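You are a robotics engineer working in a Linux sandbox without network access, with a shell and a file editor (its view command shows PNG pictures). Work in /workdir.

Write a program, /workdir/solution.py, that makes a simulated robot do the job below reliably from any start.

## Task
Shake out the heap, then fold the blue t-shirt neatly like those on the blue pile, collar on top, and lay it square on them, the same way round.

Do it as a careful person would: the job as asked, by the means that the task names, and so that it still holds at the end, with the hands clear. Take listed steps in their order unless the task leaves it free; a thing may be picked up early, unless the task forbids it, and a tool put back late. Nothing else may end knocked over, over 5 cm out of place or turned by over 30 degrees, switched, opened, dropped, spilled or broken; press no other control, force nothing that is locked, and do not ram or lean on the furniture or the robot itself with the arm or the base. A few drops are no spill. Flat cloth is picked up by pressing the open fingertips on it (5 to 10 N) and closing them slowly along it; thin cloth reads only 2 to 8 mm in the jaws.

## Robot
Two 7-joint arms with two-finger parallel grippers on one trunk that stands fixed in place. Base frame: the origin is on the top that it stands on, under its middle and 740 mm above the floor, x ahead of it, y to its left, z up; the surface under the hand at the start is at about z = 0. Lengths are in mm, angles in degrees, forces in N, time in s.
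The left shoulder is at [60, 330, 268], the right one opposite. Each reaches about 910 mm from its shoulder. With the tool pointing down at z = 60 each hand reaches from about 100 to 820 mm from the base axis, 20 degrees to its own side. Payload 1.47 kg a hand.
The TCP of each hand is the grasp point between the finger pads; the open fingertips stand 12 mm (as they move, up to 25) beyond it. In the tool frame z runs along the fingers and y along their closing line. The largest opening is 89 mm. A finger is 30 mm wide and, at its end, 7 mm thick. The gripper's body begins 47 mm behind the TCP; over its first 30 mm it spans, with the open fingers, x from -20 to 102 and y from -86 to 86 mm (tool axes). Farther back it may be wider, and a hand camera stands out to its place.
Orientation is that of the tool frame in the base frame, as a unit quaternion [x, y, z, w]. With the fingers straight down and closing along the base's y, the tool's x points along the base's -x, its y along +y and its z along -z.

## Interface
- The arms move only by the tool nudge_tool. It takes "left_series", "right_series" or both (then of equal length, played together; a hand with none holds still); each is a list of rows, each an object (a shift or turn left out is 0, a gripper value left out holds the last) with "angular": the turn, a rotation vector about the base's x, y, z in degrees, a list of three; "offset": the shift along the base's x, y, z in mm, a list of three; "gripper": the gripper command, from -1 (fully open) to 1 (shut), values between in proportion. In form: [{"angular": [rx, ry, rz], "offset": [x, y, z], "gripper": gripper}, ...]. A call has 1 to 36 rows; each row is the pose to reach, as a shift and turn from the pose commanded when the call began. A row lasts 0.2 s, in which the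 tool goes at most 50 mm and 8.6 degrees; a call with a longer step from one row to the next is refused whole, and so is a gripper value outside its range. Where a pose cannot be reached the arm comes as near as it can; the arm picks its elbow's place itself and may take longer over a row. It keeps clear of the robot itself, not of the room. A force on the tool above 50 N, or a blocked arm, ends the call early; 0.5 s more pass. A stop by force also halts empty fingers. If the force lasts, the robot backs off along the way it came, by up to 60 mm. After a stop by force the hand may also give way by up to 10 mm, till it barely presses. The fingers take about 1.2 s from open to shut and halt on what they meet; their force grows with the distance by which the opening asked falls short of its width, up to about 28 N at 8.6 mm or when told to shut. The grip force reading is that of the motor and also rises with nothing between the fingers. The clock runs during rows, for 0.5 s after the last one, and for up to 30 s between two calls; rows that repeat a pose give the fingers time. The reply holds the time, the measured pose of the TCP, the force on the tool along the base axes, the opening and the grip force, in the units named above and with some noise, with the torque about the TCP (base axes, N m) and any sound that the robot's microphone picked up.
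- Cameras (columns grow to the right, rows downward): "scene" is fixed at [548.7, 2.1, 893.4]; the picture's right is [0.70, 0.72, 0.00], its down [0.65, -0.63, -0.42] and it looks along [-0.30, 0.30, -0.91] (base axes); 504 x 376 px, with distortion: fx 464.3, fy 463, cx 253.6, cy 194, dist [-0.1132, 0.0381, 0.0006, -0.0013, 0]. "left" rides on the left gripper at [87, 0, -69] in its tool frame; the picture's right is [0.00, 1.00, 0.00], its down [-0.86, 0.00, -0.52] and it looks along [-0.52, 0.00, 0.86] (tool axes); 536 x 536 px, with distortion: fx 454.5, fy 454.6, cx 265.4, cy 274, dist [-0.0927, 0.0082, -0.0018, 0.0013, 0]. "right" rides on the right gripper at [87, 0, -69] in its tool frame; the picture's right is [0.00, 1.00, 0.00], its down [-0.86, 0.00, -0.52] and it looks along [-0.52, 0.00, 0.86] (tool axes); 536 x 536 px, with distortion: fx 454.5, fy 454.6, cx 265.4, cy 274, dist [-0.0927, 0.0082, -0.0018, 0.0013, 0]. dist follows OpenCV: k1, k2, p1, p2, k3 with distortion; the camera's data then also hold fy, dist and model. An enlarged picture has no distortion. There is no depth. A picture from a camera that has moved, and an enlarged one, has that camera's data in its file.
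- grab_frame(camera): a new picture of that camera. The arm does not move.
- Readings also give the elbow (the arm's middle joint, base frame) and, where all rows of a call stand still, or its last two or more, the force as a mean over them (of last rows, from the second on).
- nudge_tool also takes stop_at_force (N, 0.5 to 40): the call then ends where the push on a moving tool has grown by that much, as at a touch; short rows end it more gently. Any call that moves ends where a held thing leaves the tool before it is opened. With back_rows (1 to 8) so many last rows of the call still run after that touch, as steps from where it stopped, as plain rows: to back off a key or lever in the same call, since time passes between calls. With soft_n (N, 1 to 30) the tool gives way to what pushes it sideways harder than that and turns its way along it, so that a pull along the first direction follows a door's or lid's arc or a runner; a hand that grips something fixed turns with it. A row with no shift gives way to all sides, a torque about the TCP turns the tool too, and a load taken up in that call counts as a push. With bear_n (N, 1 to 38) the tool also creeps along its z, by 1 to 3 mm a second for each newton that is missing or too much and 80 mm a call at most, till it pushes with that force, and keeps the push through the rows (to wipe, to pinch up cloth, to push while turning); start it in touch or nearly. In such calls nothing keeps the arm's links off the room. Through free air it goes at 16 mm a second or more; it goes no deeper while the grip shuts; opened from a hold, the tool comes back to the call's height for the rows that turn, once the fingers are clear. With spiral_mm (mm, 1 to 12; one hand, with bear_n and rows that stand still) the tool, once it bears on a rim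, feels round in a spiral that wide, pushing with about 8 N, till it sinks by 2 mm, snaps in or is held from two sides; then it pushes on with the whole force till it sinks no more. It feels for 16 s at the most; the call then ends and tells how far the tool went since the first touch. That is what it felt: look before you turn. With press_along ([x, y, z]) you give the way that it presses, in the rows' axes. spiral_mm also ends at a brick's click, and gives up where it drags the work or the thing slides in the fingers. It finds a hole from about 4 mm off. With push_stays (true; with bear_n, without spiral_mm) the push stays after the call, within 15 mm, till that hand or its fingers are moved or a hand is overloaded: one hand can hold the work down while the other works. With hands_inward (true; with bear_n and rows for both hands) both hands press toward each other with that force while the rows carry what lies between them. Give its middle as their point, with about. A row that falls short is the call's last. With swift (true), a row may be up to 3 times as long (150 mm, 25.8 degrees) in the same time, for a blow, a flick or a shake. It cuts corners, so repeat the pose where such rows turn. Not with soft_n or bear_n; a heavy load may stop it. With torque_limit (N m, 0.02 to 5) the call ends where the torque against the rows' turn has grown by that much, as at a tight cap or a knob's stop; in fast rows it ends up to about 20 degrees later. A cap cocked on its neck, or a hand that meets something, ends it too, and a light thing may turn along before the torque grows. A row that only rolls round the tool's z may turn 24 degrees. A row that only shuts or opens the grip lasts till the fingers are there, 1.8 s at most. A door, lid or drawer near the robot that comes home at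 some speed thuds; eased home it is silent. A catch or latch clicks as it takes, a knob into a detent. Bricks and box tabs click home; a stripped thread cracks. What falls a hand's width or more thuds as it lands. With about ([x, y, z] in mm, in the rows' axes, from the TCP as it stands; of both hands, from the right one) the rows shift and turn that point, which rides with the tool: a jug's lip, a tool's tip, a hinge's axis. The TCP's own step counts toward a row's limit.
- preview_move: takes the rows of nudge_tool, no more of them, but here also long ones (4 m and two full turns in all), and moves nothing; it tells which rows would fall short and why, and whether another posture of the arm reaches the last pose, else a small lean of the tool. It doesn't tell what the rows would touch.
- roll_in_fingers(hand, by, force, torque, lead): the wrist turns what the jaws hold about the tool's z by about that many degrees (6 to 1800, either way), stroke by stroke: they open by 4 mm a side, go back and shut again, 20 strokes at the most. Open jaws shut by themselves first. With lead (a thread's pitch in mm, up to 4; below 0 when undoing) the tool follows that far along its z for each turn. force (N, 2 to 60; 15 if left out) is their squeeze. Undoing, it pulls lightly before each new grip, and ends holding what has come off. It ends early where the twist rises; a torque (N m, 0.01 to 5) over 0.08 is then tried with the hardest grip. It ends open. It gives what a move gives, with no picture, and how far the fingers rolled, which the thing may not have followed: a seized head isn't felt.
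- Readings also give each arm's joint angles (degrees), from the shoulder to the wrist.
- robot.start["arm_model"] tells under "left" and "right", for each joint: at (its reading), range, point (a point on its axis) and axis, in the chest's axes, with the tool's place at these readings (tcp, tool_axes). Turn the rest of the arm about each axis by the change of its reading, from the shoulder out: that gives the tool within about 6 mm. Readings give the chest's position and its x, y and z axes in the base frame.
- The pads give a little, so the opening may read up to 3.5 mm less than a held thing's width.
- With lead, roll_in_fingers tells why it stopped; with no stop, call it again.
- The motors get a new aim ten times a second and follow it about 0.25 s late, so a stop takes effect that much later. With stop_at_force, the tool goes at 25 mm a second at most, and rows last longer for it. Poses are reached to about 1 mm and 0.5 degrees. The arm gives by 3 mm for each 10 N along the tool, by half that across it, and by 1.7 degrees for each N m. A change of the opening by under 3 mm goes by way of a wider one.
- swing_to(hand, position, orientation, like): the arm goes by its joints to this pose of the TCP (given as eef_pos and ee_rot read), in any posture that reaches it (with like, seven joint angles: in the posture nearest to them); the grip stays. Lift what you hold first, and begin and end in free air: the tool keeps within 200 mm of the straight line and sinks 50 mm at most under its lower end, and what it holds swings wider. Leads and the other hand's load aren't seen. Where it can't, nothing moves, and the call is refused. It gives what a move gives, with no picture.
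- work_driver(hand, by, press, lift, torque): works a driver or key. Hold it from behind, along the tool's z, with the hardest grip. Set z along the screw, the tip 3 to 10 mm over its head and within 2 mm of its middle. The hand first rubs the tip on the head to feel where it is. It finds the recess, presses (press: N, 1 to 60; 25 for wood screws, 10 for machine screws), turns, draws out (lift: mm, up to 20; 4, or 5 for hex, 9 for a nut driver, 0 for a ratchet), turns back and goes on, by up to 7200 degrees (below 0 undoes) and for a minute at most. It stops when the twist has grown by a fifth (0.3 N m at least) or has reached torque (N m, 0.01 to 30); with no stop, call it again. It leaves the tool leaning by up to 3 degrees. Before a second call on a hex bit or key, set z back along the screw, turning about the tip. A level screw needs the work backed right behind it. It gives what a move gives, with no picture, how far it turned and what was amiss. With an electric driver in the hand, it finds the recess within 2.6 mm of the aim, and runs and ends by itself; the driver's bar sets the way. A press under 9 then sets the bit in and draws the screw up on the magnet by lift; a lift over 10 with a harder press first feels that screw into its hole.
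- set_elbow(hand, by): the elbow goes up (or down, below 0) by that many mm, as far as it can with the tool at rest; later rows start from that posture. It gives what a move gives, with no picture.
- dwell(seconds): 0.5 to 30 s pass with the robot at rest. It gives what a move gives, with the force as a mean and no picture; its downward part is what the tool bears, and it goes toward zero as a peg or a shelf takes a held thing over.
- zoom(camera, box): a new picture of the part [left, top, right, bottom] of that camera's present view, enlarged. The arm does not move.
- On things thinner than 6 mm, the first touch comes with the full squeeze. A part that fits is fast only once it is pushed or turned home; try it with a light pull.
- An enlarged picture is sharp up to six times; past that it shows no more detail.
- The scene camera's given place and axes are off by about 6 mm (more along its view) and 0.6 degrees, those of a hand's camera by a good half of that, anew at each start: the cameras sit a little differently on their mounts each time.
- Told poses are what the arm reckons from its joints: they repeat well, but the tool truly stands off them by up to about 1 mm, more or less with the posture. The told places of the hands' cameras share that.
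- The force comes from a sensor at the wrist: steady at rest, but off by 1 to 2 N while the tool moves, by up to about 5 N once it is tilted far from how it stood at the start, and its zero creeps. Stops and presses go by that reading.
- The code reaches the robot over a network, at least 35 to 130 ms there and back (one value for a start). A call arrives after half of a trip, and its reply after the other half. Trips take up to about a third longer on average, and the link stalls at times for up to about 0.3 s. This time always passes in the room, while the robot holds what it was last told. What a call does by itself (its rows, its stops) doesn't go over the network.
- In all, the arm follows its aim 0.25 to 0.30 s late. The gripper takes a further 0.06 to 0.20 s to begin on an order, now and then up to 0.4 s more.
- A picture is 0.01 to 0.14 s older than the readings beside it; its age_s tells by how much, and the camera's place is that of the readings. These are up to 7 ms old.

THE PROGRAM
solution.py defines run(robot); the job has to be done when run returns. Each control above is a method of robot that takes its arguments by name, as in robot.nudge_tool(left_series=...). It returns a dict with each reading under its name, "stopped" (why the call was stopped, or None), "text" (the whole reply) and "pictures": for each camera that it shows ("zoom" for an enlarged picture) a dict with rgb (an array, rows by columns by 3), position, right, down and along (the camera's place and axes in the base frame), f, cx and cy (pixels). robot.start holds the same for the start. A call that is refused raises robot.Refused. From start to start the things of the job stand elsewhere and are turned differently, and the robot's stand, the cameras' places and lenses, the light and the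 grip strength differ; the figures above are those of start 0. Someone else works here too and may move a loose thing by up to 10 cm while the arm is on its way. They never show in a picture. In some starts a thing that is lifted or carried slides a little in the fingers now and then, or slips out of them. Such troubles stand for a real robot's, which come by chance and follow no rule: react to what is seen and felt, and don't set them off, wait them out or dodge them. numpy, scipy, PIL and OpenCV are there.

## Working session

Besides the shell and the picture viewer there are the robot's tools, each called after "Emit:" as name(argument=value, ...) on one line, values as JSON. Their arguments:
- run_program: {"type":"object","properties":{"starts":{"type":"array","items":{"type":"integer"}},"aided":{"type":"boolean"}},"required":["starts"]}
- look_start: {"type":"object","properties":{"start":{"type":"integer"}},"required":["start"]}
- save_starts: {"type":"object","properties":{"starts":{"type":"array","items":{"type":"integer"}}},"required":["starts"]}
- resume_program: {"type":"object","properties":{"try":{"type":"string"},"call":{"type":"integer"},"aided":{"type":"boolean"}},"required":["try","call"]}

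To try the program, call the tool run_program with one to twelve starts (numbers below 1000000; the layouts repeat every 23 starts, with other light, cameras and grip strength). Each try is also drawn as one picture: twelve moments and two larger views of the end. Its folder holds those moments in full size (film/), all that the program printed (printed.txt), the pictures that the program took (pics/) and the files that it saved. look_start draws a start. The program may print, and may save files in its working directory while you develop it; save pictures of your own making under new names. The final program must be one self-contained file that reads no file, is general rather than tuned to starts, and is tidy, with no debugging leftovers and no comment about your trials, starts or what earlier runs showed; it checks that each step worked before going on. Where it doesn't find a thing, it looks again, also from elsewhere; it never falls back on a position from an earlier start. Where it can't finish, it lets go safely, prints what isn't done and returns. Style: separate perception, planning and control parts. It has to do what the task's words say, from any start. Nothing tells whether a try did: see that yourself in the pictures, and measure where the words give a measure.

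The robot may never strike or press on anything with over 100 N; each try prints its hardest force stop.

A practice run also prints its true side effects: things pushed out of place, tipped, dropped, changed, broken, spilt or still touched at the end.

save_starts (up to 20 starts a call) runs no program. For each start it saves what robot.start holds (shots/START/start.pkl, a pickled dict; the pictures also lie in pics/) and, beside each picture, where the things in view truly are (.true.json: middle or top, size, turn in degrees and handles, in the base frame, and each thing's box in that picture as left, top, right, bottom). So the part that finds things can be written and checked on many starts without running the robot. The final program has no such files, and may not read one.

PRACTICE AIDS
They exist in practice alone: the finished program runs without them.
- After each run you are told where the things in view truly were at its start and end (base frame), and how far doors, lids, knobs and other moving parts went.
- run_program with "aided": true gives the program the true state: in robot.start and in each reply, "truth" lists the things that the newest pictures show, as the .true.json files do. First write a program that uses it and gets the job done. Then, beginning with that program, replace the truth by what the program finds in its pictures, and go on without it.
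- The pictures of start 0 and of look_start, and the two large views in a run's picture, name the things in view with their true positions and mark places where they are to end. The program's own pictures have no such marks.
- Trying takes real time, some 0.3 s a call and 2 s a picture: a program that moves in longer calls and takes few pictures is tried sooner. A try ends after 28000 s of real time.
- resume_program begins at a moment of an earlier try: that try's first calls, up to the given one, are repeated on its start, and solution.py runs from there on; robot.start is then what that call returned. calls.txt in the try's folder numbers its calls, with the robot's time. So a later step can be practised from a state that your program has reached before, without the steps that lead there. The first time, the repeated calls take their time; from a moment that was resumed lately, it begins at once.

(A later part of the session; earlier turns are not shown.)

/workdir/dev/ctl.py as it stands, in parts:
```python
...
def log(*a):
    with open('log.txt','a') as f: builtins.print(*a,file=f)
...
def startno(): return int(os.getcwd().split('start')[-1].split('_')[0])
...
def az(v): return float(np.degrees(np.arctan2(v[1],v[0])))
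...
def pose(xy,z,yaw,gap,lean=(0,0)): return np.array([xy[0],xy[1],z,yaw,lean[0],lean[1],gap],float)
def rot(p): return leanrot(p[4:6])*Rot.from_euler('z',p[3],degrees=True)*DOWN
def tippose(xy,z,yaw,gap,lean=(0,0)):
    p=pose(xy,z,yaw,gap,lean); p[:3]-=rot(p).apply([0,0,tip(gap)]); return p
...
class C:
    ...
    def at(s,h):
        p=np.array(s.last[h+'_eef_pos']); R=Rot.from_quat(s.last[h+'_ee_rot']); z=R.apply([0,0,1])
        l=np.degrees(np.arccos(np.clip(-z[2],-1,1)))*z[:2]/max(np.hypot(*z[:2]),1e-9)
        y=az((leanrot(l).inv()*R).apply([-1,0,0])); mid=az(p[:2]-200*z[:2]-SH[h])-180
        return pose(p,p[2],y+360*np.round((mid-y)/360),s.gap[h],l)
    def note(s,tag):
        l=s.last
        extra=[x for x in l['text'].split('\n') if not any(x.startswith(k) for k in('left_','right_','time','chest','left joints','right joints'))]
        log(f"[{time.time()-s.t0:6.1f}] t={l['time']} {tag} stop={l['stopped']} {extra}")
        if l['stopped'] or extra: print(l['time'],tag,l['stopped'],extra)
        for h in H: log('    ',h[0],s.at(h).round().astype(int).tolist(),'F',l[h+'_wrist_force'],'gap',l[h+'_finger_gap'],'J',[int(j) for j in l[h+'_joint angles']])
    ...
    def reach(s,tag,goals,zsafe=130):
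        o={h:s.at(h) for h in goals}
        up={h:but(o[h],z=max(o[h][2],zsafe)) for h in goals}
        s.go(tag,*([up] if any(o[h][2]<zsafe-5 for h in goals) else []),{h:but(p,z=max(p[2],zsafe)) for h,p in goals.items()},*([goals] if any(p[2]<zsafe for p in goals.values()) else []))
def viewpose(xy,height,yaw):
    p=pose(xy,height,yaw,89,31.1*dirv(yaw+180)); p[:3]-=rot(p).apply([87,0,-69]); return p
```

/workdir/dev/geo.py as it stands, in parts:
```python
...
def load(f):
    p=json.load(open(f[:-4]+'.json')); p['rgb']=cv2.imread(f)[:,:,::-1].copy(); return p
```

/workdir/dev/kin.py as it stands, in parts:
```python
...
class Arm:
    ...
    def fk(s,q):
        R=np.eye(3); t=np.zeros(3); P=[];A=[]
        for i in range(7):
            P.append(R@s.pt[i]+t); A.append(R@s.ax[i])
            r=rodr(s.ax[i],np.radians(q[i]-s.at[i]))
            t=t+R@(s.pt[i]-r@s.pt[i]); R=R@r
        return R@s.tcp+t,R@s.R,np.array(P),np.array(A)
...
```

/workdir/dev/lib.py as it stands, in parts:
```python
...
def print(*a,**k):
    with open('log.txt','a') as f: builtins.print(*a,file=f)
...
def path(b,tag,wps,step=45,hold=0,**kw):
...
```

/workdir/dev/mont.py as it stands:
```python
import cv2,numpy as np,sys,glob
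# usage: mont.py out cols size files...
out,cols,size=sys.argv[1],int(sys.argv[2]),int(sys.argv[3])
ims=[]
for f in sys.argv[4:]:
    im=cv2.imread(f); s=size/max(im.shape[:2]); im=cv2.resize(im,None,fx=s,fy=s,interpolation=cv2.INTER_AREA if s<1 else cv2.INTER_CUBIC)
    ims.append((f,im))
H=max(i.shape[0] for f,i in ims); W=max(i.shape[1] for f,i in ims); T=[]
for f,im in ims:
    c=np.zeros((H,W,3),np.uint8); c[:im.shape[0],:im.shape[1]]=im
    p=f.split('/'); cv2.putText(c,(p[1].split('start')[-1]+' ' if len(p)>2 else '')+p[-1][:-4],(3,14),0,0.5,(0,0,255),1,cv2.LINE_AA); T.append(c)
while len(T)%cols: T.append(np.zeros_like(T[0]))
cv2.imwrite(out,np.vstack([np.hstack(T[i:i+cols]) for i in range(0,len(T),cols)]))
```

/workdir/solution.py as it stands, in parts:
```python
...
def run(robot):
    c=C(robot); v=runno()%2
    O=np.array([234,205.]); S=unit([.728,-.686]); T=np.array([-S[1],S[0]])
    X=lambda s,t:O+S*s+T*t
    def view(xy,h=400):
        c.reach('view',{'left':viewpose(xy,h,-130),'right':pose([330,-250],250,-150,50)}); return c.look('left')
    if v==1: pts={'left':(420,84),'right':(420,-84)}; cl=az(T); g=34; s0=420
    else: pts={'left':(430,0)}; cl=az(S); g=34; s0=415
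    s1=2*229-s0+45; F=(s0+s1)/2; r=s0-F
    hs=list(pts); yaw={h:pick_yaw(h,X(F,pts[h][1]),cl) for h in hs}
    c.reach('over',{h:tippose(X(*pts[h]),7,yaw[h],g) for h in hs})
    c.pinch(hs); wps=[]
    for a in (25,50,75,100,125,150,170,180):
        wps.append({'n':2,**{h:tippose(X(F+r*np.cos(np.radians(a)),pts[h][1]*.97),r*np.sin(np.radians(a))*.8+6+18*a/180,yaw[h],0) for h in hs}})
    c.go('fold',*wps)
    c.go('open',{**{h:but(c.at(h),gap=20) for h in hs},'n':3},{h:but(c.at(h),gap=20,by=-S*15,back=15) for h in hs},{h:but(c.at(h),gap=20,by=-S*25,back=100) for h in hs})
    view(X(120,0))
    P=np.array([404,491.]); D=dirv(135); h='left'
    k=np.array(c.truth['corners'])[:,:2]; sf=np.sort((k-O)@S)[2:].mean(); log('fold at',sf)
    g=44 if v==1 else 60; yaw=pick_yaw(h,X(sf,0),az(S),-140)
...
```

Emit:
resume_program(try="runs/012_start71", call=36, aided=true)

```text
start 71: the program ran to its end; ended at 130 s after 16 calls; force stops 0; side effects: none; picture: runs/015_start71/film.png
truly, at the start (base frame, mm): blue t-shirt middle [531.0, 228.0, 36.0], its own corners (two of the hem, then the upper outer ends) [[475.0, 283.0, 2.0], [534.0, 241.0, 2.0], [501.0, 129.0, 1.0], [550.0, 326.0, 1.0]], the middle of its top edge [582.0, 161.0, 5.0], 19% lying open; folded blue t-shirt middle [404.0, 491.0, 31.0], turned -135.0 degrees; folded blue t-shirt middle [413.0, 486.0, 10.0], turned -137.0 degrees
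truly, at the end (base frame, mm): blue t-shirt middle [394.0, 377.0, 34.0], its own corners (two of the hem, then the upper outer ends) [[356.0, 556.0, 43.0], [336.0, 537.0, 72.0], [426.0, 322.0, 24.0], [403.0, 269.0, 23.0]], the middle of its top edge [373.0, 219.0, 2.0], 34% lying open; folded blue t-shirt middle [404.0, 491.0, 31.0], turned -135.0 degrees; folded blue t-shirt middle [413.0, 486.0, 10.0], turned -137.0 degrees
97.6 over stopped in row 17 (right hand): the arm was blocked (forearm on something outside); the commanded pose is now the measured one ['the right forearm leant on something, up to 35 N', 'hardest press of base, trunk or arm so far: 35 N', 'stops so far: 1', 'stopped in row 17 (right hand): the arm was blocked (forearm on something outside); the commanded pose is now the measured one']
100.0 pinch None ['hardest press of base, trunk or arm so far: 35 N', 'stops so far: 1']
103.8 fold None ['hardest press of base, trunk or arm so far: 35 N', 'stops so far: 1']
106.0 open None ['hardest press of base, trunk or arm so far: 35 N', 'stops so far: 1']
110.0 view None ['hardest press of base, trunk or arm so far: 35 N', 'stops so far: 1']
113.1 over None ['hardest press of base, trunk or arm so far: 35 N', 'stops so far: 1']
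115.5 pinch None ['hardest press of base, trunk or arm so far: 35 N', 'stops so far: 1']
118.2 lift None ['hardest press of base, trunk or arm so far: 35 N', 'stops so far: 1']
121.5 carry None ['hardest press of base, trunk or arm so far: 35 N', 'stops so far: 1']
125.6 lay None ['hardest press of base, trunk or arm so far: 35 N', 'stops so far: 1']
128.4 open None ['hardest press of base, trunk or arm so far: 35 N', 'stops so far: 1']
129.8 view None ['hardest press of base, trunk or arm so far: 35 N', 'stops so far: 1']
```

Emit:
resume_program(try="runs/012_start71", call=36, aided=true)

```text
start 71: the program ran to its end; ended at 126 s after 16 calls; force stops 0; side effects: none; picture: runs/016_start71/film.png
truly, at the start (base frame, mm): blue t-shirt middle [531.0, 228.0, 36.0], its own corners (two of the hem, then the upper outer ends) [[475.0, 283.0, 2.0], [534.0, 241.0, 2.0], [501.0, 129.0, 1.0], [550.0, 326.0, 1.0]], the middle of its top edge [582.0, 161.0, 5.0], 19% lying open; folded blue t-shirt middle [404.0, 491.0, 31.0], turned -135.0 degrees; folded blue t-shirt middle [413.0, 486.0, 10.0], turned -137.0 degrees
truly, at the end (base frame, mm): blue t-shirt middle [397.0, 392.0, 34.0], its own corners (two of the hem, then the upper outer ends) [[342.0, 579.0, 43.0], [287.0, 548.0, 30.0], [438.0, 337.0, 26.0], [409.0, 288.0, 29.0]], the middle of its top edge [387.0, 238.0, 2.0], 36% lying open; folded blue t-shirt middle [404.0, 491.0, 31.0], turned -135.0 degrees; folded blue t-shirt middle [413.0, 486.0, 10.0], turned -137.0 degrees
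```

```bash
cd /workdir; grep -h -A1 -E "pinch|lift|lay|fold at" runs/01[56]*/log.txt | grep -v '^--'| cut -c1-150;  python3 dev/mont.py view/a.png 4 480 $(ls runs/015_start71/pics/*.png | tail -4) $(ls runs/016_start71/pics/*.png | tail -4)
```

```text
[   4.7] t=100.0 pinch stop=None ['hardest press of base, trunk or arm so far: 35 N', 'stops so far: 1']
     l [598, -22, 84, -223, -1, 0, 0] F [-0.1, 0.2, 0.0] gap 0.0 J [-122, -48, 144, 77, 29, 63, -25]
fold at 435.44174020035905
[  23.5] t=113.1 over stop=None ['hardest press of base, trunk or arm so far: 35 N', 'stops so far: 1']
[  37.0] t=115.5 pinch stop=None ['hardest press of base, trunk or arm so far: 35 N', 'stops so far: 1']
     l [542, -85, 28, -133, 0, 0, 0] F [-0.7, 0.7, 5.2] gap 3.1 J [-118, -50, 151, 83, 27, 53, 72]
[  50.8] t=118.2 lift stop=None ['hardest press of base, trunk or arm so far: 35 N', 'stops so far: 1']
     l [463, -10, 271, -134, 0, 0, 0] F [-0.2, 0.1, -0.8] gap 2.7 J [-101, -13, 137, 97, 9, 73, 80]
[  98.5] t=125.6 lay stop=None ['hardest press of base, trunk or arm so far: 35 N', 'stops so far: 1']
     l [333, 561, 76, -135, 0, 0, 0] F [0.9, -1.3, 0.2] gap 3.1 J [-142, 25, 98, 148, -39, 42, 33]
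[  16.8] t=98.3 pinch stop=None []
     l [548, -91, 27, -133, 0, 0, 0] F [-1.4, 0.5, 5.5] gap 1.6 J [-110, -56, 137, 78, 40, 59, 66]
fold at 442.1038084806165
[  39.3] t=109.2 over stop=None []
[  50.7] t=111.7 pinch stop=None []
     l [542, -84, 27, -133, 0, 0, 0] F [0.0, 0.7, 6.0] gap 3.9 J [-117, -50, 150, 83, 27, 53, 71]
[  67.2] t=114.3 lift stop=None []
     l [467, -14, 269, -133, 0, 0, 0] F [0.0, -0.1, -0.3] gap 3.9 J [-101, -14, 136, 96, 10, 73, 79]
[ 117.7] t=121.7 lay stop=None []
     l [332, 562, 77, -135, 0, 0, 0] F [0.5, -0.8, 0.8] gap 3.9 J [-141, 26, 98, 148, -39, 43, 33]
```

View /workdir/view/a.png

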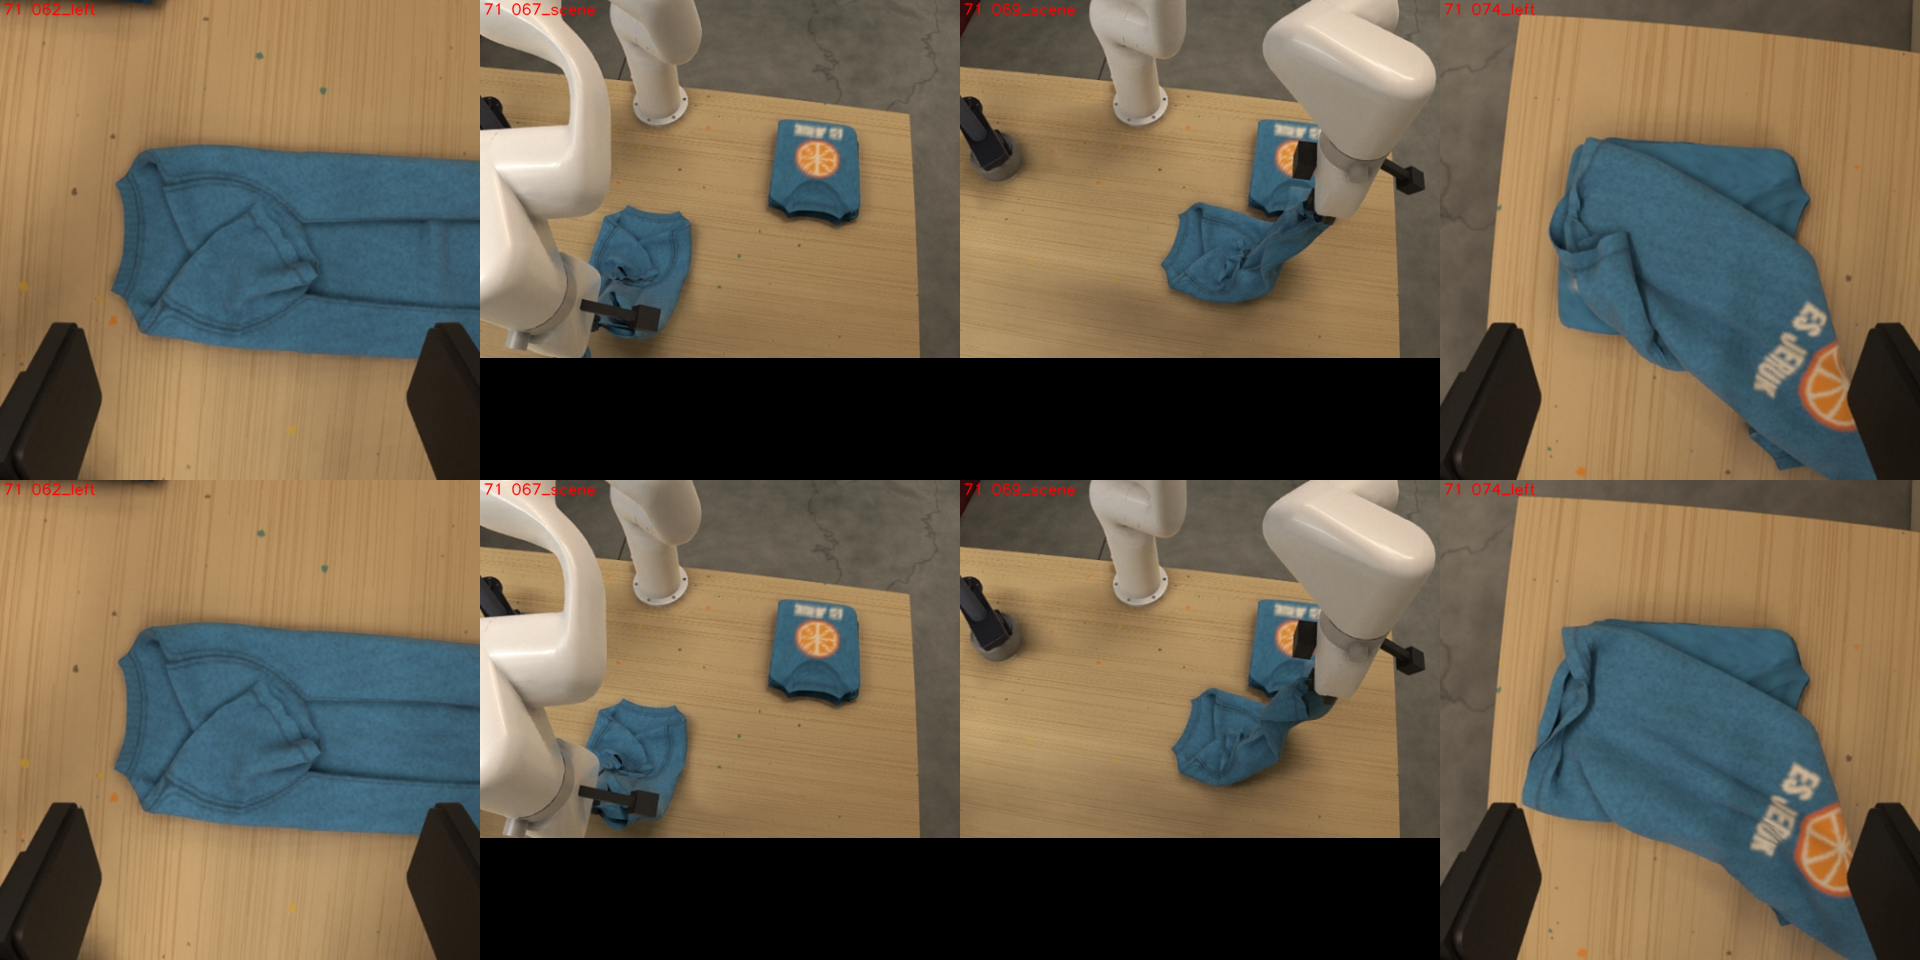

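```bash
cd /workdir; sed -n 1,8p runs/015*/log.txt | cut -c1-200; sed -n 1,14p runs/016*/log.txt | cut -c1-200; python3 - <<'E'
import sys,pickle; sys.path.insert(0,'dev')
from kin import *
s=pickle.load(open('shots/2/start.pkl','rb'))
print(s['arm_model']['right'])
import re
l=open('runs/015_start71/log.txt').read().split('\n')[3]; q=eval(l.split('J')[1]); A=Arm(s,'right'); t,R,P,_=A.fk(q)
print(q); print(P.round()); print(((775-(P[:,0]-P[:,1]))/2**.5).round())
E
```

```text
     T {'centre': [382.0, 60.0, 8.0], 'corners': [[296.0, 251.0, 10.0], [193.0, 126.0, 6.0], [491.0, -163.0, 13.0], [612.0, -23.0, 14.0]], 'top_z': 39.0, 'own_corners': [[557.0, -56.0, 13.0], [512.0, 
[   3.0] t=97.6 over stop=stopped in row 17 (right hand): the arm was blocked (forearm on something outside); the commanded pose is now the measured one ['the right forearm leant on something, up to 3
     l [598, -22, 96, -223, -1, 0, 34] F [-0.1, -0.1, 0.4] gap 33.5 J [-122, -47, 144, 77, 28, 64, -25]
     r [483, -147, 98, -43, 0, -1, 34] F [0.1, 0.6, -0.4] gap 34.3 J [143, -19, -118, 127, -24, 46, -95]
[   4.7] t=100.0 pinch stop=None ['hardest press of base, trunk or arm so far: 35 N', 'stops so far: 1']
     l [598, -22, 84, -223, -1, 0, 0] F [-0.1, 0.2, 0.0] gap 0.0 J [-122, -48, 144, 77, 29, 63, -25]
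     r [483, -147, 87, -43, 0, -1, 0] F [0.2, -0.1, 0.0] gap 0.0 J [145, -21, -120, 127, -27, 45, -93]
[   9.6] t=103.8 fold stop=None ['hardest press of base, trunk or arm so far: 35 N', 'stops so far: 1']
     T {'centre': [382.0, 60.0, 8.0], 'corners': [[296.0, 251.0, 10.0], [193.0, 126.0, 6.0], [491.0, -163.0, 13.0], [612.0, -23.0, 14.0]], 'top_z': 39.0, 'own_corners': [[557.0, -56.0, 13.0], [512.0, 
[   5.5] t=95.9 over stop=None []
     l [547, -90, 32, -133, 0, 0, 34] F [-0.3, 0.1, -0.6] gap 33.5 J [-110, -56, 137, 79, 40, 59, 66]
     r [330, -250, 250, -150, 0, 0, 50] F [0.1, 0.0, -0.6] gap 50.3 J [53, -45, -29, 146, -20, 76, 7]
[  16.8] t=98.3 pinch stop=None []
     l [548, -91, 27, -133, 0, 0, 0] F [-1.4, 0.5, 5.5] gap 1.6 J [-110, -56, 137, 78, 40, 59, 66]
     r [330, -250, 250, -150, 0, 0, 50] F [0.1, 0.4, -0.4] gap 50.3 J [53, -45, -29, 146, -20, 76, 7]
[  24.3] t=102.2 fold stop=None []
     l [297, 145, 44, -134, 0, 1, 0] F [0.0, 0.1, -0.1] gap 0.8 J [-81, 19, 112, 161, -35, 31, 109]
     r [330, -250, 250, -150, 0, 0, 50] F [0.3, 0.0, -0.4] gap 50.3 J [53, -45, -29, 146, -20, 76, 7]
[  31.9] t=104.7 open stop=None []
     l [279, 162, 145, -134, 0, 0, 20] F [-0.4, 0.0, 0.3] gap 20.3 J [-96, 45, 134, 159, -35, 61, 112]
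     r [330, -250, 250, -150, 0, 0, 50] F [0.4, 0.1, -0.4] gap 50.3 J [53, -45, -29, 146, -20, 76, 7]
[  34.3] t=106.2 view stop=None []
{'at': [40.57, 0.87, 5.71, 92.21, -0.14, 86.98, -133.7], 'range': [[-175.0, 175.0], [-116.0, 118.0], [-175.0, 175.0], [-3.0, 181.0], [-175.0, 175.0], [-95.0, 178.0], [-175.0, 175.0]], 'point': [[60.0, -330.0, 0.0], [60.0, -330.0, 0.0], [63.4, -327.1, 293.0], [99.7, -289.2, 292.2], [339.0, -39.1, 351.2], [339.0, -39.1, 351.2], [391.6, 15.7, 254.1]], 'axis': [[0.0, 0.0, 1.0], [-0.6503, 0.7597, 0.0], [0.0116, 0.0099, 0.9999], [-0.7226, 0.6913, 0.0015], [0.6902, 0.7216, -0.0537], [-0.7227, 0.6912, -0.0009], [0.0, -0.0013, -1.0]], 'slides': [False, False, False, False, False, False, False], 'tcp': [391.6, 15.5, 104.3], 'tool_axes': [[-1.0, 0.0003, 0.0], [0.0003, 1.0, -0.0013], [0.0, -0.0013, -1.0]]}
[143, -19, -118, 127, -24, 46, -95]
[[  60. -330.  268.]
 [  60. -330.  268.]
 [ 136. -387.  545.]
 [ 183. -364.  537.]
 [ 429. -196.  352.]
 [ 429. -196.  352.]
 [ 487. -147.  255.]]
[272. 272. 178. 161. 106. 106. 100.]
```

```bash
cd /workdir; cat > dev/fitik.py <<'E'
import sys,pickle,re,glob; sys.path.insert(0,'/workdir/dev')
from kin import *; from ctl import rot
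s=pickle.load(open('/workdir/shots/2/start.pkl','rb'))
A={'l':Arm(s,'left'),'r':Arm(s,'right')}
T=[]
for f in sorted(glob.glob('/workdir/runs/01[1-6]*/log.txt')):
    prev={}
    for l in open(f):
        if l.startswith('['): tag=l.split('t=')[1].split()[1]
        m=re.match(r'\s+([lr]) (\[.*?\]) F .* J (\[.*\])',l)
        if m:
            h=m[1]; p=np.array(eval(m[2]),float); q=np.array(eval(m[3]),float)
            if h in prev and np.abs(p-prev[h][0])[:6].max()>30 and tag in('over','view','carry','open'): T.append((h,tag,*prev[h],p,q))
            prev[h]=(p,q)
def sim(h,p0,q0,p1,W,kn,qn,zs=130):
    a=A[h]; q=q0.copy(); u=p0.copy(); u[2]=max(u[2],zs); v=p1.copy(); v[2]=max(v[2],zs)
    for x,y in((p0,u),(u,v),(v,p1)):
        n=int(max(np.linalg.norm((y-x)[:3])/22,np.linalg.norm((y-x)[3:6])/4))
        for i in range(1,n+1):
            p=x+(y-x)*i/n; R=rot(p).as_matrix()
            for k in range(2):
                t,r,P,Ax=a.fk(q); e=np.r_[(p[:3]-t)/1000,Rot.from_matrix(R@r.T).as_rotvec()]
                J=np.vstack([np.cross(Ax,t-P).T/1000,Ax.T]); Wi=np.diag(1/W)
                Ji=Wi@J.T@np.linalg.inv(J@Wi@J.T+1e-6*np.eye(6))
                q+=np.degrees(Ji@e)+(np.eye(7)-Ji@J)@(kn*(qn-q))
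    return q
for h,tag,p0,q0,p1,q1 in T[:40]:
    q=sim(h,p0,q0,p1,np.ones(7),0,np.zeros(7))
    print(h,tag,q0.astype(int),q1.astype(int),q.astype(int))
E
python3 dev/fitik.py
```

```text
l open [ 11  11  48 147 -54  54  62] [ 17   0  58 138 -32  65  52] [ 13  -3  61 138 -28  66  48]
r open [ 22  31  13 115  98   1 -23] [ 18   6  13 138  80   7  -3] [ 22   3   8 139  74   9   2]
l view [ 17   0  58 138 -32  65  52] [ -4  -8  60 100 -22  92 105] [ -2  -7  58 100 -23  91 106]
r view [ 18   6  13 138  80   7  -3] [ 12 -39   3 147   2  72 -15] [ 12 -39   3 146   2  72 -15]
l over [ -4  -8  60 100 -22  92 105] [ 23  11  41 145 -16  27  35] [ 21  11  42 145 -17  27  37]
r over [ 12 -39   3 147   2  72 -15] [  0  10  20 143  -7  27  70] [  0  10  21 143  -8  26  70]
l open [  8  11   9 142  40  50 -58] [  2   6   2 131  28  68 -55] [  1   4   2 130  28  70 -54]
r open [ 21  50  15  77 -19  89  84] [ 32  74  10  22 -17 118  77] [ 31  71  11  26 -18 116  78]
l open [ 16  -1  24 157   1  24  -3] [ 21 -20  24 152  11  47  -5] [ 20 -21  25 152  12  47  -6]
r open [ 55  42 -29  95  26  48  57] [ 60  28 -36 101  19  57  59] [ 59  27 -35 101  18  56  60]
l view [ 21 -20  24 152  11  47  -5] [ -8  -9  62 101 -21  90 104] [ -9  -9  63 100 -21  91 104]
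r view [ 60  28 -36 101  19  57  59] [ 59 -48 -32 146 -24  78  11] [ 59 -47 -32 145 -24  78  11]
l over [ -8  -9  62 101 -21  90 104] [ 21  11  42 145 -17  27  36] [ 20  11  43 145 -18  27  36]
r over [ 59 -48 -32 146 -24  78  11] [ 54  11 -30 143  13  27  55] [ 56  11 -32 143  13  27  54]
l open [  6   0  30 155   0  25  -7] [  6 -17  25 149  10  47 -19] [  5 -18  25 150  10  46 -19]
r open [ 52  24 -25 123  17  35  57] [ 54  17 -28 113  10  51  63] [ 55  17 -29 114  10  51  63]
l view [  6 -17  25 149  10  47 -19] [-27 -23  72 102  -8  87  93] [-27 -23  72 101  -8  87  93]
r view [ 54  17 -28 113  10  51  63] [ 53 -46 -29 146 -20  76   7] [ 52 -45 -27 146 -19  76   6]
l open [ 23  42  12  88 -10  50  -4] [24 39 13 75 -9 65 -5] [24 39 13 75 -9 65 -4]
r open [  67   20  -40  130   23   35 -127] [  72    8  -50  125    8   49 -119] [  72    8  -49  125    8   49 -118]
l view [24 39 13 75 -9 65 -5] [ 58  18  -1  85 -29  86 111] [ 58  18  -2  85 -29  86 111]
r view [  72    8  -50  125    8   49 -119] [ 45 -42 -23 146 -16  74   2] [ 45 -42 -22 146 -15  74   2]
l over [ 58  18  -1  85 -29  86 111] [ 42  16  -2 127   0  35  86] [ 42  16  -2 127   0  36  87]
l carry [41 20 -1 82  0 76 86] [ 15   0 -19 110   0  69  41] [ 17   0 -21 110   0  69  41]
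l open [  2  -7 -43 151  -8  34  11] [  0 -23 -37 143 -17  55  18] [ -1 -22 -37 143 -16  55  17]
l view [  0 -23 -37 143 -17  55  18] [ -6 -47  -5 153 -29  52  53] [ -5 -47  -5 153 -29  52  53]
l open [ 17  47  31  85 -28  55 103] [ 19  46  34  71 -25  70 100] [ 19  45  33  71 -24  70 100]
l view [ 19  46  34  71 -25  70 100] [ 32  20  30  84 -38  90 117] [ 32  21  31  84 -39  91 117]
l over [ 32  20  30  84 -38  90 117] [ 26 -21  12 172   9  29  76] [ 27 -21  12 172   9  29  76]
l carry [ 23 -25  13 132   5  71  80] [  6   0 -10 110   0  70  40] [  8   0 -11 110   0  69  41]
l open [ -9  -5 -31 151  -5  33   8] [ -8 -21 -30 144 -13  54  15] [-11 -20 -28 144 -11  54  13]
l view [ -8 -21 -30 144 -13  54  15] [-12 -47   0 153 -24  50  49] [-11 -47   0 153 -24  50  49]
l open [-104   12  123  159  -22   29   -3] [-118   38  139  157  -29   57    1] [-116   40  138  157  -31   57    3]
r open [126  29 -59 129  39  42 -97] [144  19 -78 124  24  53 -84] [143  18 -77 124  23  53 -84]
l view [-118   38  139  157  -29   57    1] [-84  23 154 128 -35  91 128] [-128   21  191  129  -24   83  116]
r view [144  19 -78 124  24  53 -84] [ 141   54 -140  144   31   83  -46] [ 152   48 -146  145   25   79  -39]
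l over [-84  23 154 128 -35  91 128] [-118  -49  151   83   26   54   72] [-117  -49  150   83   27   54   72]
l carry [-101  -13  137   97    9   73   80] [-114    1  111  110   -1   69   42] [-117    0  113  110    0   69   42]
l open [-142   25   98  148  -39   42   33] [-154   37  119  142  -36   64   33] [-155   36  120  142  -34   63   33]
l view [-154   37  119  142  -36   64   33] [-147   56  149  150  -55   73   74] [-164   50  159  151  -45   62   66]
```

```bash
cd /workdir; cat >> dev/kin.py <<'E'
    def step(s,q,p,R,free=None):
        t,r,P,A=s.fk(q); e=np.r_[(p-t)/1000,Rot.from_matrix(R@r.T).as_rotvec()]
        J=np.vstack([np.cross(A,t-P).T/1000,A.T])
        if free is not None: J=J*free
        d=np.degrees(J.T@np.linalg.solve(J@J.T+1e-4*np.eye(6),e))
        return q+d*min(1,15/max(np.abs(d).max(),1e-9)),np.linalg.norm(e*[1000,1000,1000,300,300,300])
    def posture(s,p,R,twist=0):
        w=p-240*R[:,2]-s.pt[0]; a=np.degrees(np.arctan2(w[1],w[0]))
        n=s.ax[1]; a0=np.degrees(np.arctan2(-n[0],n[1]))
        sg=np.sign(s.ax[0][2])
        j1=(s.at[0]+sg*(a-a0)+180)%360-180
        q=np.array([j1,0,twist,120,0,60,0.]); t,r,P,A=s.fk(q)
        q[6]=np.degrees(Rot.from_matrix(R@r.T).as_rotvec()@A[6])
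        for i in range(40):
            q,e=s.step(q,p,R,np.array([1,1,0,1,1,1,1.]))
            if e<.2: break
        return q,e
E
cat >> dev/ctl.py <<'E'
def arms(robot):
    import pickle
    st=robot.start if 'arm_model' in robot.start else pickle.load(open(f'/workdir/shots/{startno()%23}/start.pkl','rb'))
    return {h:Arm(st,h) for h in H}
def tidy(c,h,twist=0):
    p=c.at(h); q,e=arms(c.r)[h].posture(p[:3],rot(p).as_matrix(),twist); log('posture',q.round(),e)
    c.last=c.r.swing_to(hand=h,position=p[:3].tolist(),orientation=rot(p).as_quat().tolist(),like=q.tolist()); c.note('swing')
E
python3 - <<'E'
import sys,pickle; sys.path.insert(0,'dev')
from ctl import *
s=pickle.load(open('shots/2/start.pkl','rb'))
print(s['arm_model']['left'])
for h in H:
  A=Arm(s,h)
  for p in (pose([483,-147],100,-43,0),pose([600,40],30,-223,0),pose([300,130],450,-130,0),viewpose([400,60],600,-130)):
    for tw in(0,25): q,e=A.posture(p[:3],rot(p).as_matrix(),tw); P=A.fk(q)[2]; print(h,q.round(),round(e,1),((775-(P[:,0]-P[:,1]))/2**.5).round()[2:])
E
python3 - <<'E'
s=open('/workdir/solution.py').read()
s=s.replace("""    c.reach('over',{h:tippose(X(*pts[h]),7,yaw[h],g) for h in hs})
""","""    c.reach('near',{h:pose(X(300,pts[h][1]*1.3),150,yaw[h],g) for h in hs})
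    for h in hs: tidy(c,h,20 if h=='right' else 0)
    c.reach('over',{h:tippose(X(*pts[h]),7,yaw[h],g) for h in hs})
""").replace("pts={'left':(430,0)}; cl=az(S); g=34; s0=415","pts={'left':(420,0)}; cl=az(S); g=48; s0=400")
open('/workdir/solution.py','w').write(s)
E
```

```text
{'at': [-58.8, -22.87, 24.96, 124.34, 9.68, 76.84, 142.22], 'range': [[-175.0, 175.0], [-116.0, 118.0], [-175.0, 175.0], [-3.0, 181.0], [-175.0, 175.0], [-95.0, 178.0], [-175.0, 175.0]], 'point': [[60.0, 330.0, 0.0], [60.0, 330.0, 0.0], [1.0, 232.6, 270.0], [42.7, 258.6, 288.5], [327.9, 463.5, 284.5], [327.9, 463.5, 284.5], [387.8, 510.0, 187.4]], 'axis': [[0.0, 0.0, -1.0], [-0.8553, 0.5181, 0.0], [0.2013, 0.3324, -0.9214], [-0.574, 0.8023, 0.164], [-0.7689, -0.5969, 0.2289], [-0.6132, 0.79, 0.0003], [0.0012, 0.0005, 1.0]], 'slides': [False, False, False, False, False, False, False], 'tcp': [387.6, 510.0, 37.6], 'tool_axes': [[-1.0, -0.0007, 0.0012], [-0.0007, 1.0, -0.0005], [-0.0012, -0.0005, -1.0]]}
left [  48.   40.    0.   81.    0.   59. -175.] 0.1 [551. 511. 178. 178. 103.]
left [  31.   43.   25.   81.  -19.   61. -164.] 0.0 [546. 507. 176. 176. 103.]
left [ 28.  41.   0.  91.   0.  47. -15.] 0.1 [553. 516. 225. 225. 152.]
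left [  8.  45.  25.  91. -23.  50.  -1.] 0.0 [574. 534. 228. 228. 152.]
left [ 40. -27.   0. 105.   0. 101.  90.] 0.2 [870. 823. 504. 504. 428.]
left [ -1. -31.  25. 105.  13. 103.  74.] 0.1 [845. 800. 499. 499. 428.]
left [ 62.   4.   0.  72. -31. 113. 101.] 0.1 [719. 669. 368. 368. 298.]
left [ 39.   4.  25.  72. -33. 114. 102.] 0.0 [716. 667. 368. 368. 298.]
right [  23.    9.    0.  129.   -0.   42. -114.] 0.0 [255. 236. 131. 131. 103.]
right [  -1.   10.   25.  129.   -6.   42. -109.] 0.0 [236. 217. 125. 125. 103.]
right [34. 50.  0. 77.  0. 54. 77.] 0.0 [231. 225. 166. 166. 152.]
right [ 17.  53.  25.  76. -24.  56.  90.] 0.1 [164. 170. 150. 150. 152.]
right [ 62.  16.   0.  59.   0. 105.  12.] 0.0 [296. 312. 405. 405. 428.]
right [ 45.  17.  25.  59.  -7. 105.  17.] 0.0 [272. 294. 400. 400. 428.]
right [ 49. -20.   0. 105.   1.  64.  -2.] 0.0 [266. 269. 290. 290. 297.]
right [ 15. -22.  25. 104.  15.  65. -12.] 0.0 [328. 325. 303. 303. 297.]
```

```bash
cd /workdir; sed -i "s/tidy(c,h,20 if/tidy(c,h,-20 if/" solution.py; sed -i "s/for x in l\['text'\].split('\\\\n') if not any(x.startswith(k) for k in('left_'/for x in l['text'].split('\\\\n') if not any(x.startswith(k) for k in('hardest','stops so','left_'/" dev/ctl.py; grep -c hardest dev/ctl.py
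```

```text
1
```

Emit:
resume_program(try="runs/012_start71", call=36, aided=true)

```text
start 71: the program ran to its end; ended at 134 s after 19 calls; force stops 0; side effects: none; picture: runs/017_start71/film.png
truly, at the start (base frame, mm): blue t-shirt middle [531.0, 228.0, 36.0], its own corners (two of the hem, then the upper outer ends) [[475.0, 283.0, 2.0], [534.0, 241.0, 2.0], [501.0, 129.0, 1.0], [550.0, 326.0, 1.0]], the middle of its top edge [582.0, 161.0, 5.0], 19% lying open; folded blue t-shirt middle [404.0, 491.0, 31.0], turned -135.0 degrees; folded blue t-shirt middle [413.0, 486.0, 10.0], turned -137.0 degrees
truly, at the end (base frame, mm): blue t-shirt middle [368.0, 524.0, 54.0], its own corners (two of the hem, then the upper outer ends) [[473.0, 516.0, 49.0], [406.0, 401.0, 55.0], [374.0, 555.0, 47.0], [357.0, 488.0, 50.0]], the middle of its top edge [451.0, 441.0, 43.0], 29% lying open; folded blue t-shirt middle [404.0, 491.0, 31.0], turned -135.0 degrees; folded blue t-shirt middle [413.0, 486.0, 10.0], turned -137.0 degrees
```

Emit:
resume_program(try="runs/012_start71", call=36, aided=true)

```text
start 71: the program ran to its end; ended at 130 s after 18 calls; force stops 0; side effects: none; picture: runs/018_start71/film.png
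truly, at the start (base frame, mm): blue t-shirt middle [531.0, 228.0, 36.0], its own corners (two of the hem, then the upper outer ends) [[475.0, 283.0, 2.0], [534.0, 241.0, 2.0], [501.0, 129.0, 1.0], [550.0, 326.0, 1.0]], the middle of its top edge [582.0, 161.0, 5.0], 19% lying open; folded blue t-shirt middle [404.0, 491.0, 31.0], turned -135.0 degrees; folded blue t-shirt middle [413.0, 486.0, 10.0], turned -137.0 degrees
truly, at the end (base frame, mm): blue t-shirt middle [359.0, 529.0, 55.0], its own corners (two of the hem, then the upper outer ends) [[380.0, 569.0, 50.0], [359.0, 434.0, 46.0], [386.0, 547.0, 43.0], [368.0, 474.0, 56.0]], the middle of its top edge [465.0, 440.0, 49.0], 28% lying open; folded blue t-shirt middle [404.0, 491.0, 31.0], turned -135.0 degrees; folded blue t-shirt middle [413.0, 486.0, 10.0], turned -137.0 degrees
```

```bash
cd /workdir; grep -h -A2 -E "pinch|fold|lift|lay|swing" runs/01[78]*/log.txt | grep -v '^--'| cut -c1-150;  python3 dev/mont.py view/a.png 4 480 $(ls runs/017_start71/pics/*.png | tail -4) $(ls runs/018_start71/pics/*.png | tail -4)
```

```text
[   3.6] t=98.7 swing stop=None []
     l [528, 78, 150, -223, 0, 0, 34] F [-0.3, -0.1, -0.3] gap 33.5 J [28, 16, 0, 109, 0, 53, -14]
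     r [377, -80, 150, -43, 0, 0, 34] F [0.0, 0.3, -0.5] gap 34.3 J [101, -14, -62, 137, -16, 50, -85]
[   5.3] t=100.4 swing stop=None []
     l [528, 78, 149, -223, 0, 0, 34] F [-0.1, -0.1, -0.2] gap 33.5 J [28, 16, 0, 109, 0, 53, -14]
     r [377, -80, 150, -43, 0, 0, 34] F [0.1, 0.3, 0.0] gap 34.3 J [55, -6, -17, 138, -2, 48, -96]
[  20.7] t=104.8 pinch stop=None []
     l [598, -23, 29, -223, 0, 0, 0] F [-0.6, 0.0, 6.0] gap 2.3 J [31, 47, 2, 81, -1, 51, -9]
     r [484, -143, 29, -43, 0, 0, 0] F [0.3, 0.4, 6.1] gap 8.2 J [46, 20, -21, 130, 14, 31, -123]
[  41.6] t=108.7 fold stop=None []
     l [349, 208, 44, -223, 0, 0, 0] F [-0.2, 0.4, 0.9] gap 2.3 J [23, -6, -1, 160, 0, 26, -19]
     r [237, 87, 45, -43, 0, 0, 0] F [0.1, 0.0, 0.7] gap 3.5 J [71, 15, -4, 132, 2, 33, -71]
fold at 200.75079070981775
[  67.6] t=117.0 over stop=None []
     l [370, 77, 34, -133, 0, 0, 44] F [0.0, 0.8, 1.7] gap 44.1 J [-1, 12, 39, 143, -15, 28, 97]
[  84.7] t=119.5 pinch stop=None []
     l [370, 77, 34, -133, 0, 0, 0] F [-0.7, 0.9, 6.5] gap 8.2 J [-1, 12, 38, 142, -15, 28, 97]
     r [330, -249, 250, -150, 0, 0, 50] F [-0.1, 0.2, -0.3] gap 49.9 J [36, -40, -16, 146, -10, 73, -2]
[ 105.3] t=122.1 lift stop=None []
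     l [292, 150, 272, -133, 0, 0, 0] F [-0.1, -0.1, -0.7] gap 7.4 J [3, -41, 25, 141, 17, 77, 66]
     r [330, -249, 250, -150, 0, 0, 50] F [0.0, 0.3, -0.4] gap 49.9 J [36, -40, -16, 146, -10, 73, -2]
[ 159.3] t=129.3 lay stop=None []
     l [334, 563, 80, -135, 1, 0, 0] F [2.4, -3.6, 6.8] gap 8.2 J [-27, -5, -13, 151, -1, 34, 5]
     r [330, -249, 250, -150, 0, 0, 50] F [-0.1, -0.1, -0.2] gap 49.9 J [36, -40, -16, 146, -10, 73, -2]
[   4.0] t=98.1 swing stop=None []
     l [453, -1, 150, -133, 0, 0, 48] F [-0.1, -0.2, 0.3] gap 47.6 J [39, 13, 0, 114, 0, 52, 86]
     r [330, -250, 250, -150, 0, 0, 50] F [0.2, 0.5, -0.3] gap 50.3 J [53, -45, -29, 146, -20, 76, 7]
[  19.9] t=102.4 pinch stop=None []
     l [541, -84, 27, -133, 0, 0, 0] F [-0.3, 0.4, 5.2] gap 3.1 J [40, 45, 0, 84, 0, 50, 88]
     r [330, -250, 250, -150, 0, 0, 50] F [0.1, 0.0, -0.5] gap 50.3 J [53, -45, -29, 146, -20, 76, 7]
[  42.5] t=106.2 fold stop=None []
     l [308, 135, 45, -134, 0, 0, 0] F [0.1, -0.3, 0.8] gap 3.1 J [37, -6, 1, 160, 0, 26, 83]
     r [330, -250, 250, -150, 0, 0, 50] F [0.3, -0.1, -0.3] gap 50.3 J [53, -45, -29, 146, -20, 76, 7]
fold at 236.30748076442728
[  64.6] t=112.2 over stop=None []
     l [391, 58, 32, -133, 0, 0, 60] F [-0.1, 0.1, 2.8] gap 60.1 J [28, 13, 10, 137, -5, 28, 90]
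[  86.0] t=114.6 pinch stop=None []
     l [391, 57, 32, -133, 0, 0, 0] F [0.0, -0.3, 6.3] gap 6.6 J [28, 13, 10, 137, -5, 28, 90]
     r [330, -250, 250, -150, 0, 0, 50] F [-0.2, -0.2, -0.2] gap 50.3 J [53, -45, -28, 145, -20, 76, 7]
[ 106.2] t=117.2 lift stop=None []
     l [317, 126, 272, -133, 0, 0, 0] F [0.2, -0.3, -0.2] gap 6.2 J [26, -29, 9, 136, 4, 72, 80]
     r [330, -250, 250, -150, 0, 0, 50] F [-0.3, 0.1, -0.3] gap 50.3 J [53, -45, -28, 145, -20, 76, 7]
[ 171.3] t=124.4 lay stop=None []
     l [336, 562, 82, -135, 1, 0, 0] F [3.7, -5.0, 11.0] gap 6.6 J [-2, -7, -38, 150, -7, 34, 9]
     r [330, -250, 250, -150, 0, 0, 50] F [-0.4, 0.2, -0.4] gap 50.3 J [53, -45, -28, 145, -20, 76, 7]
```

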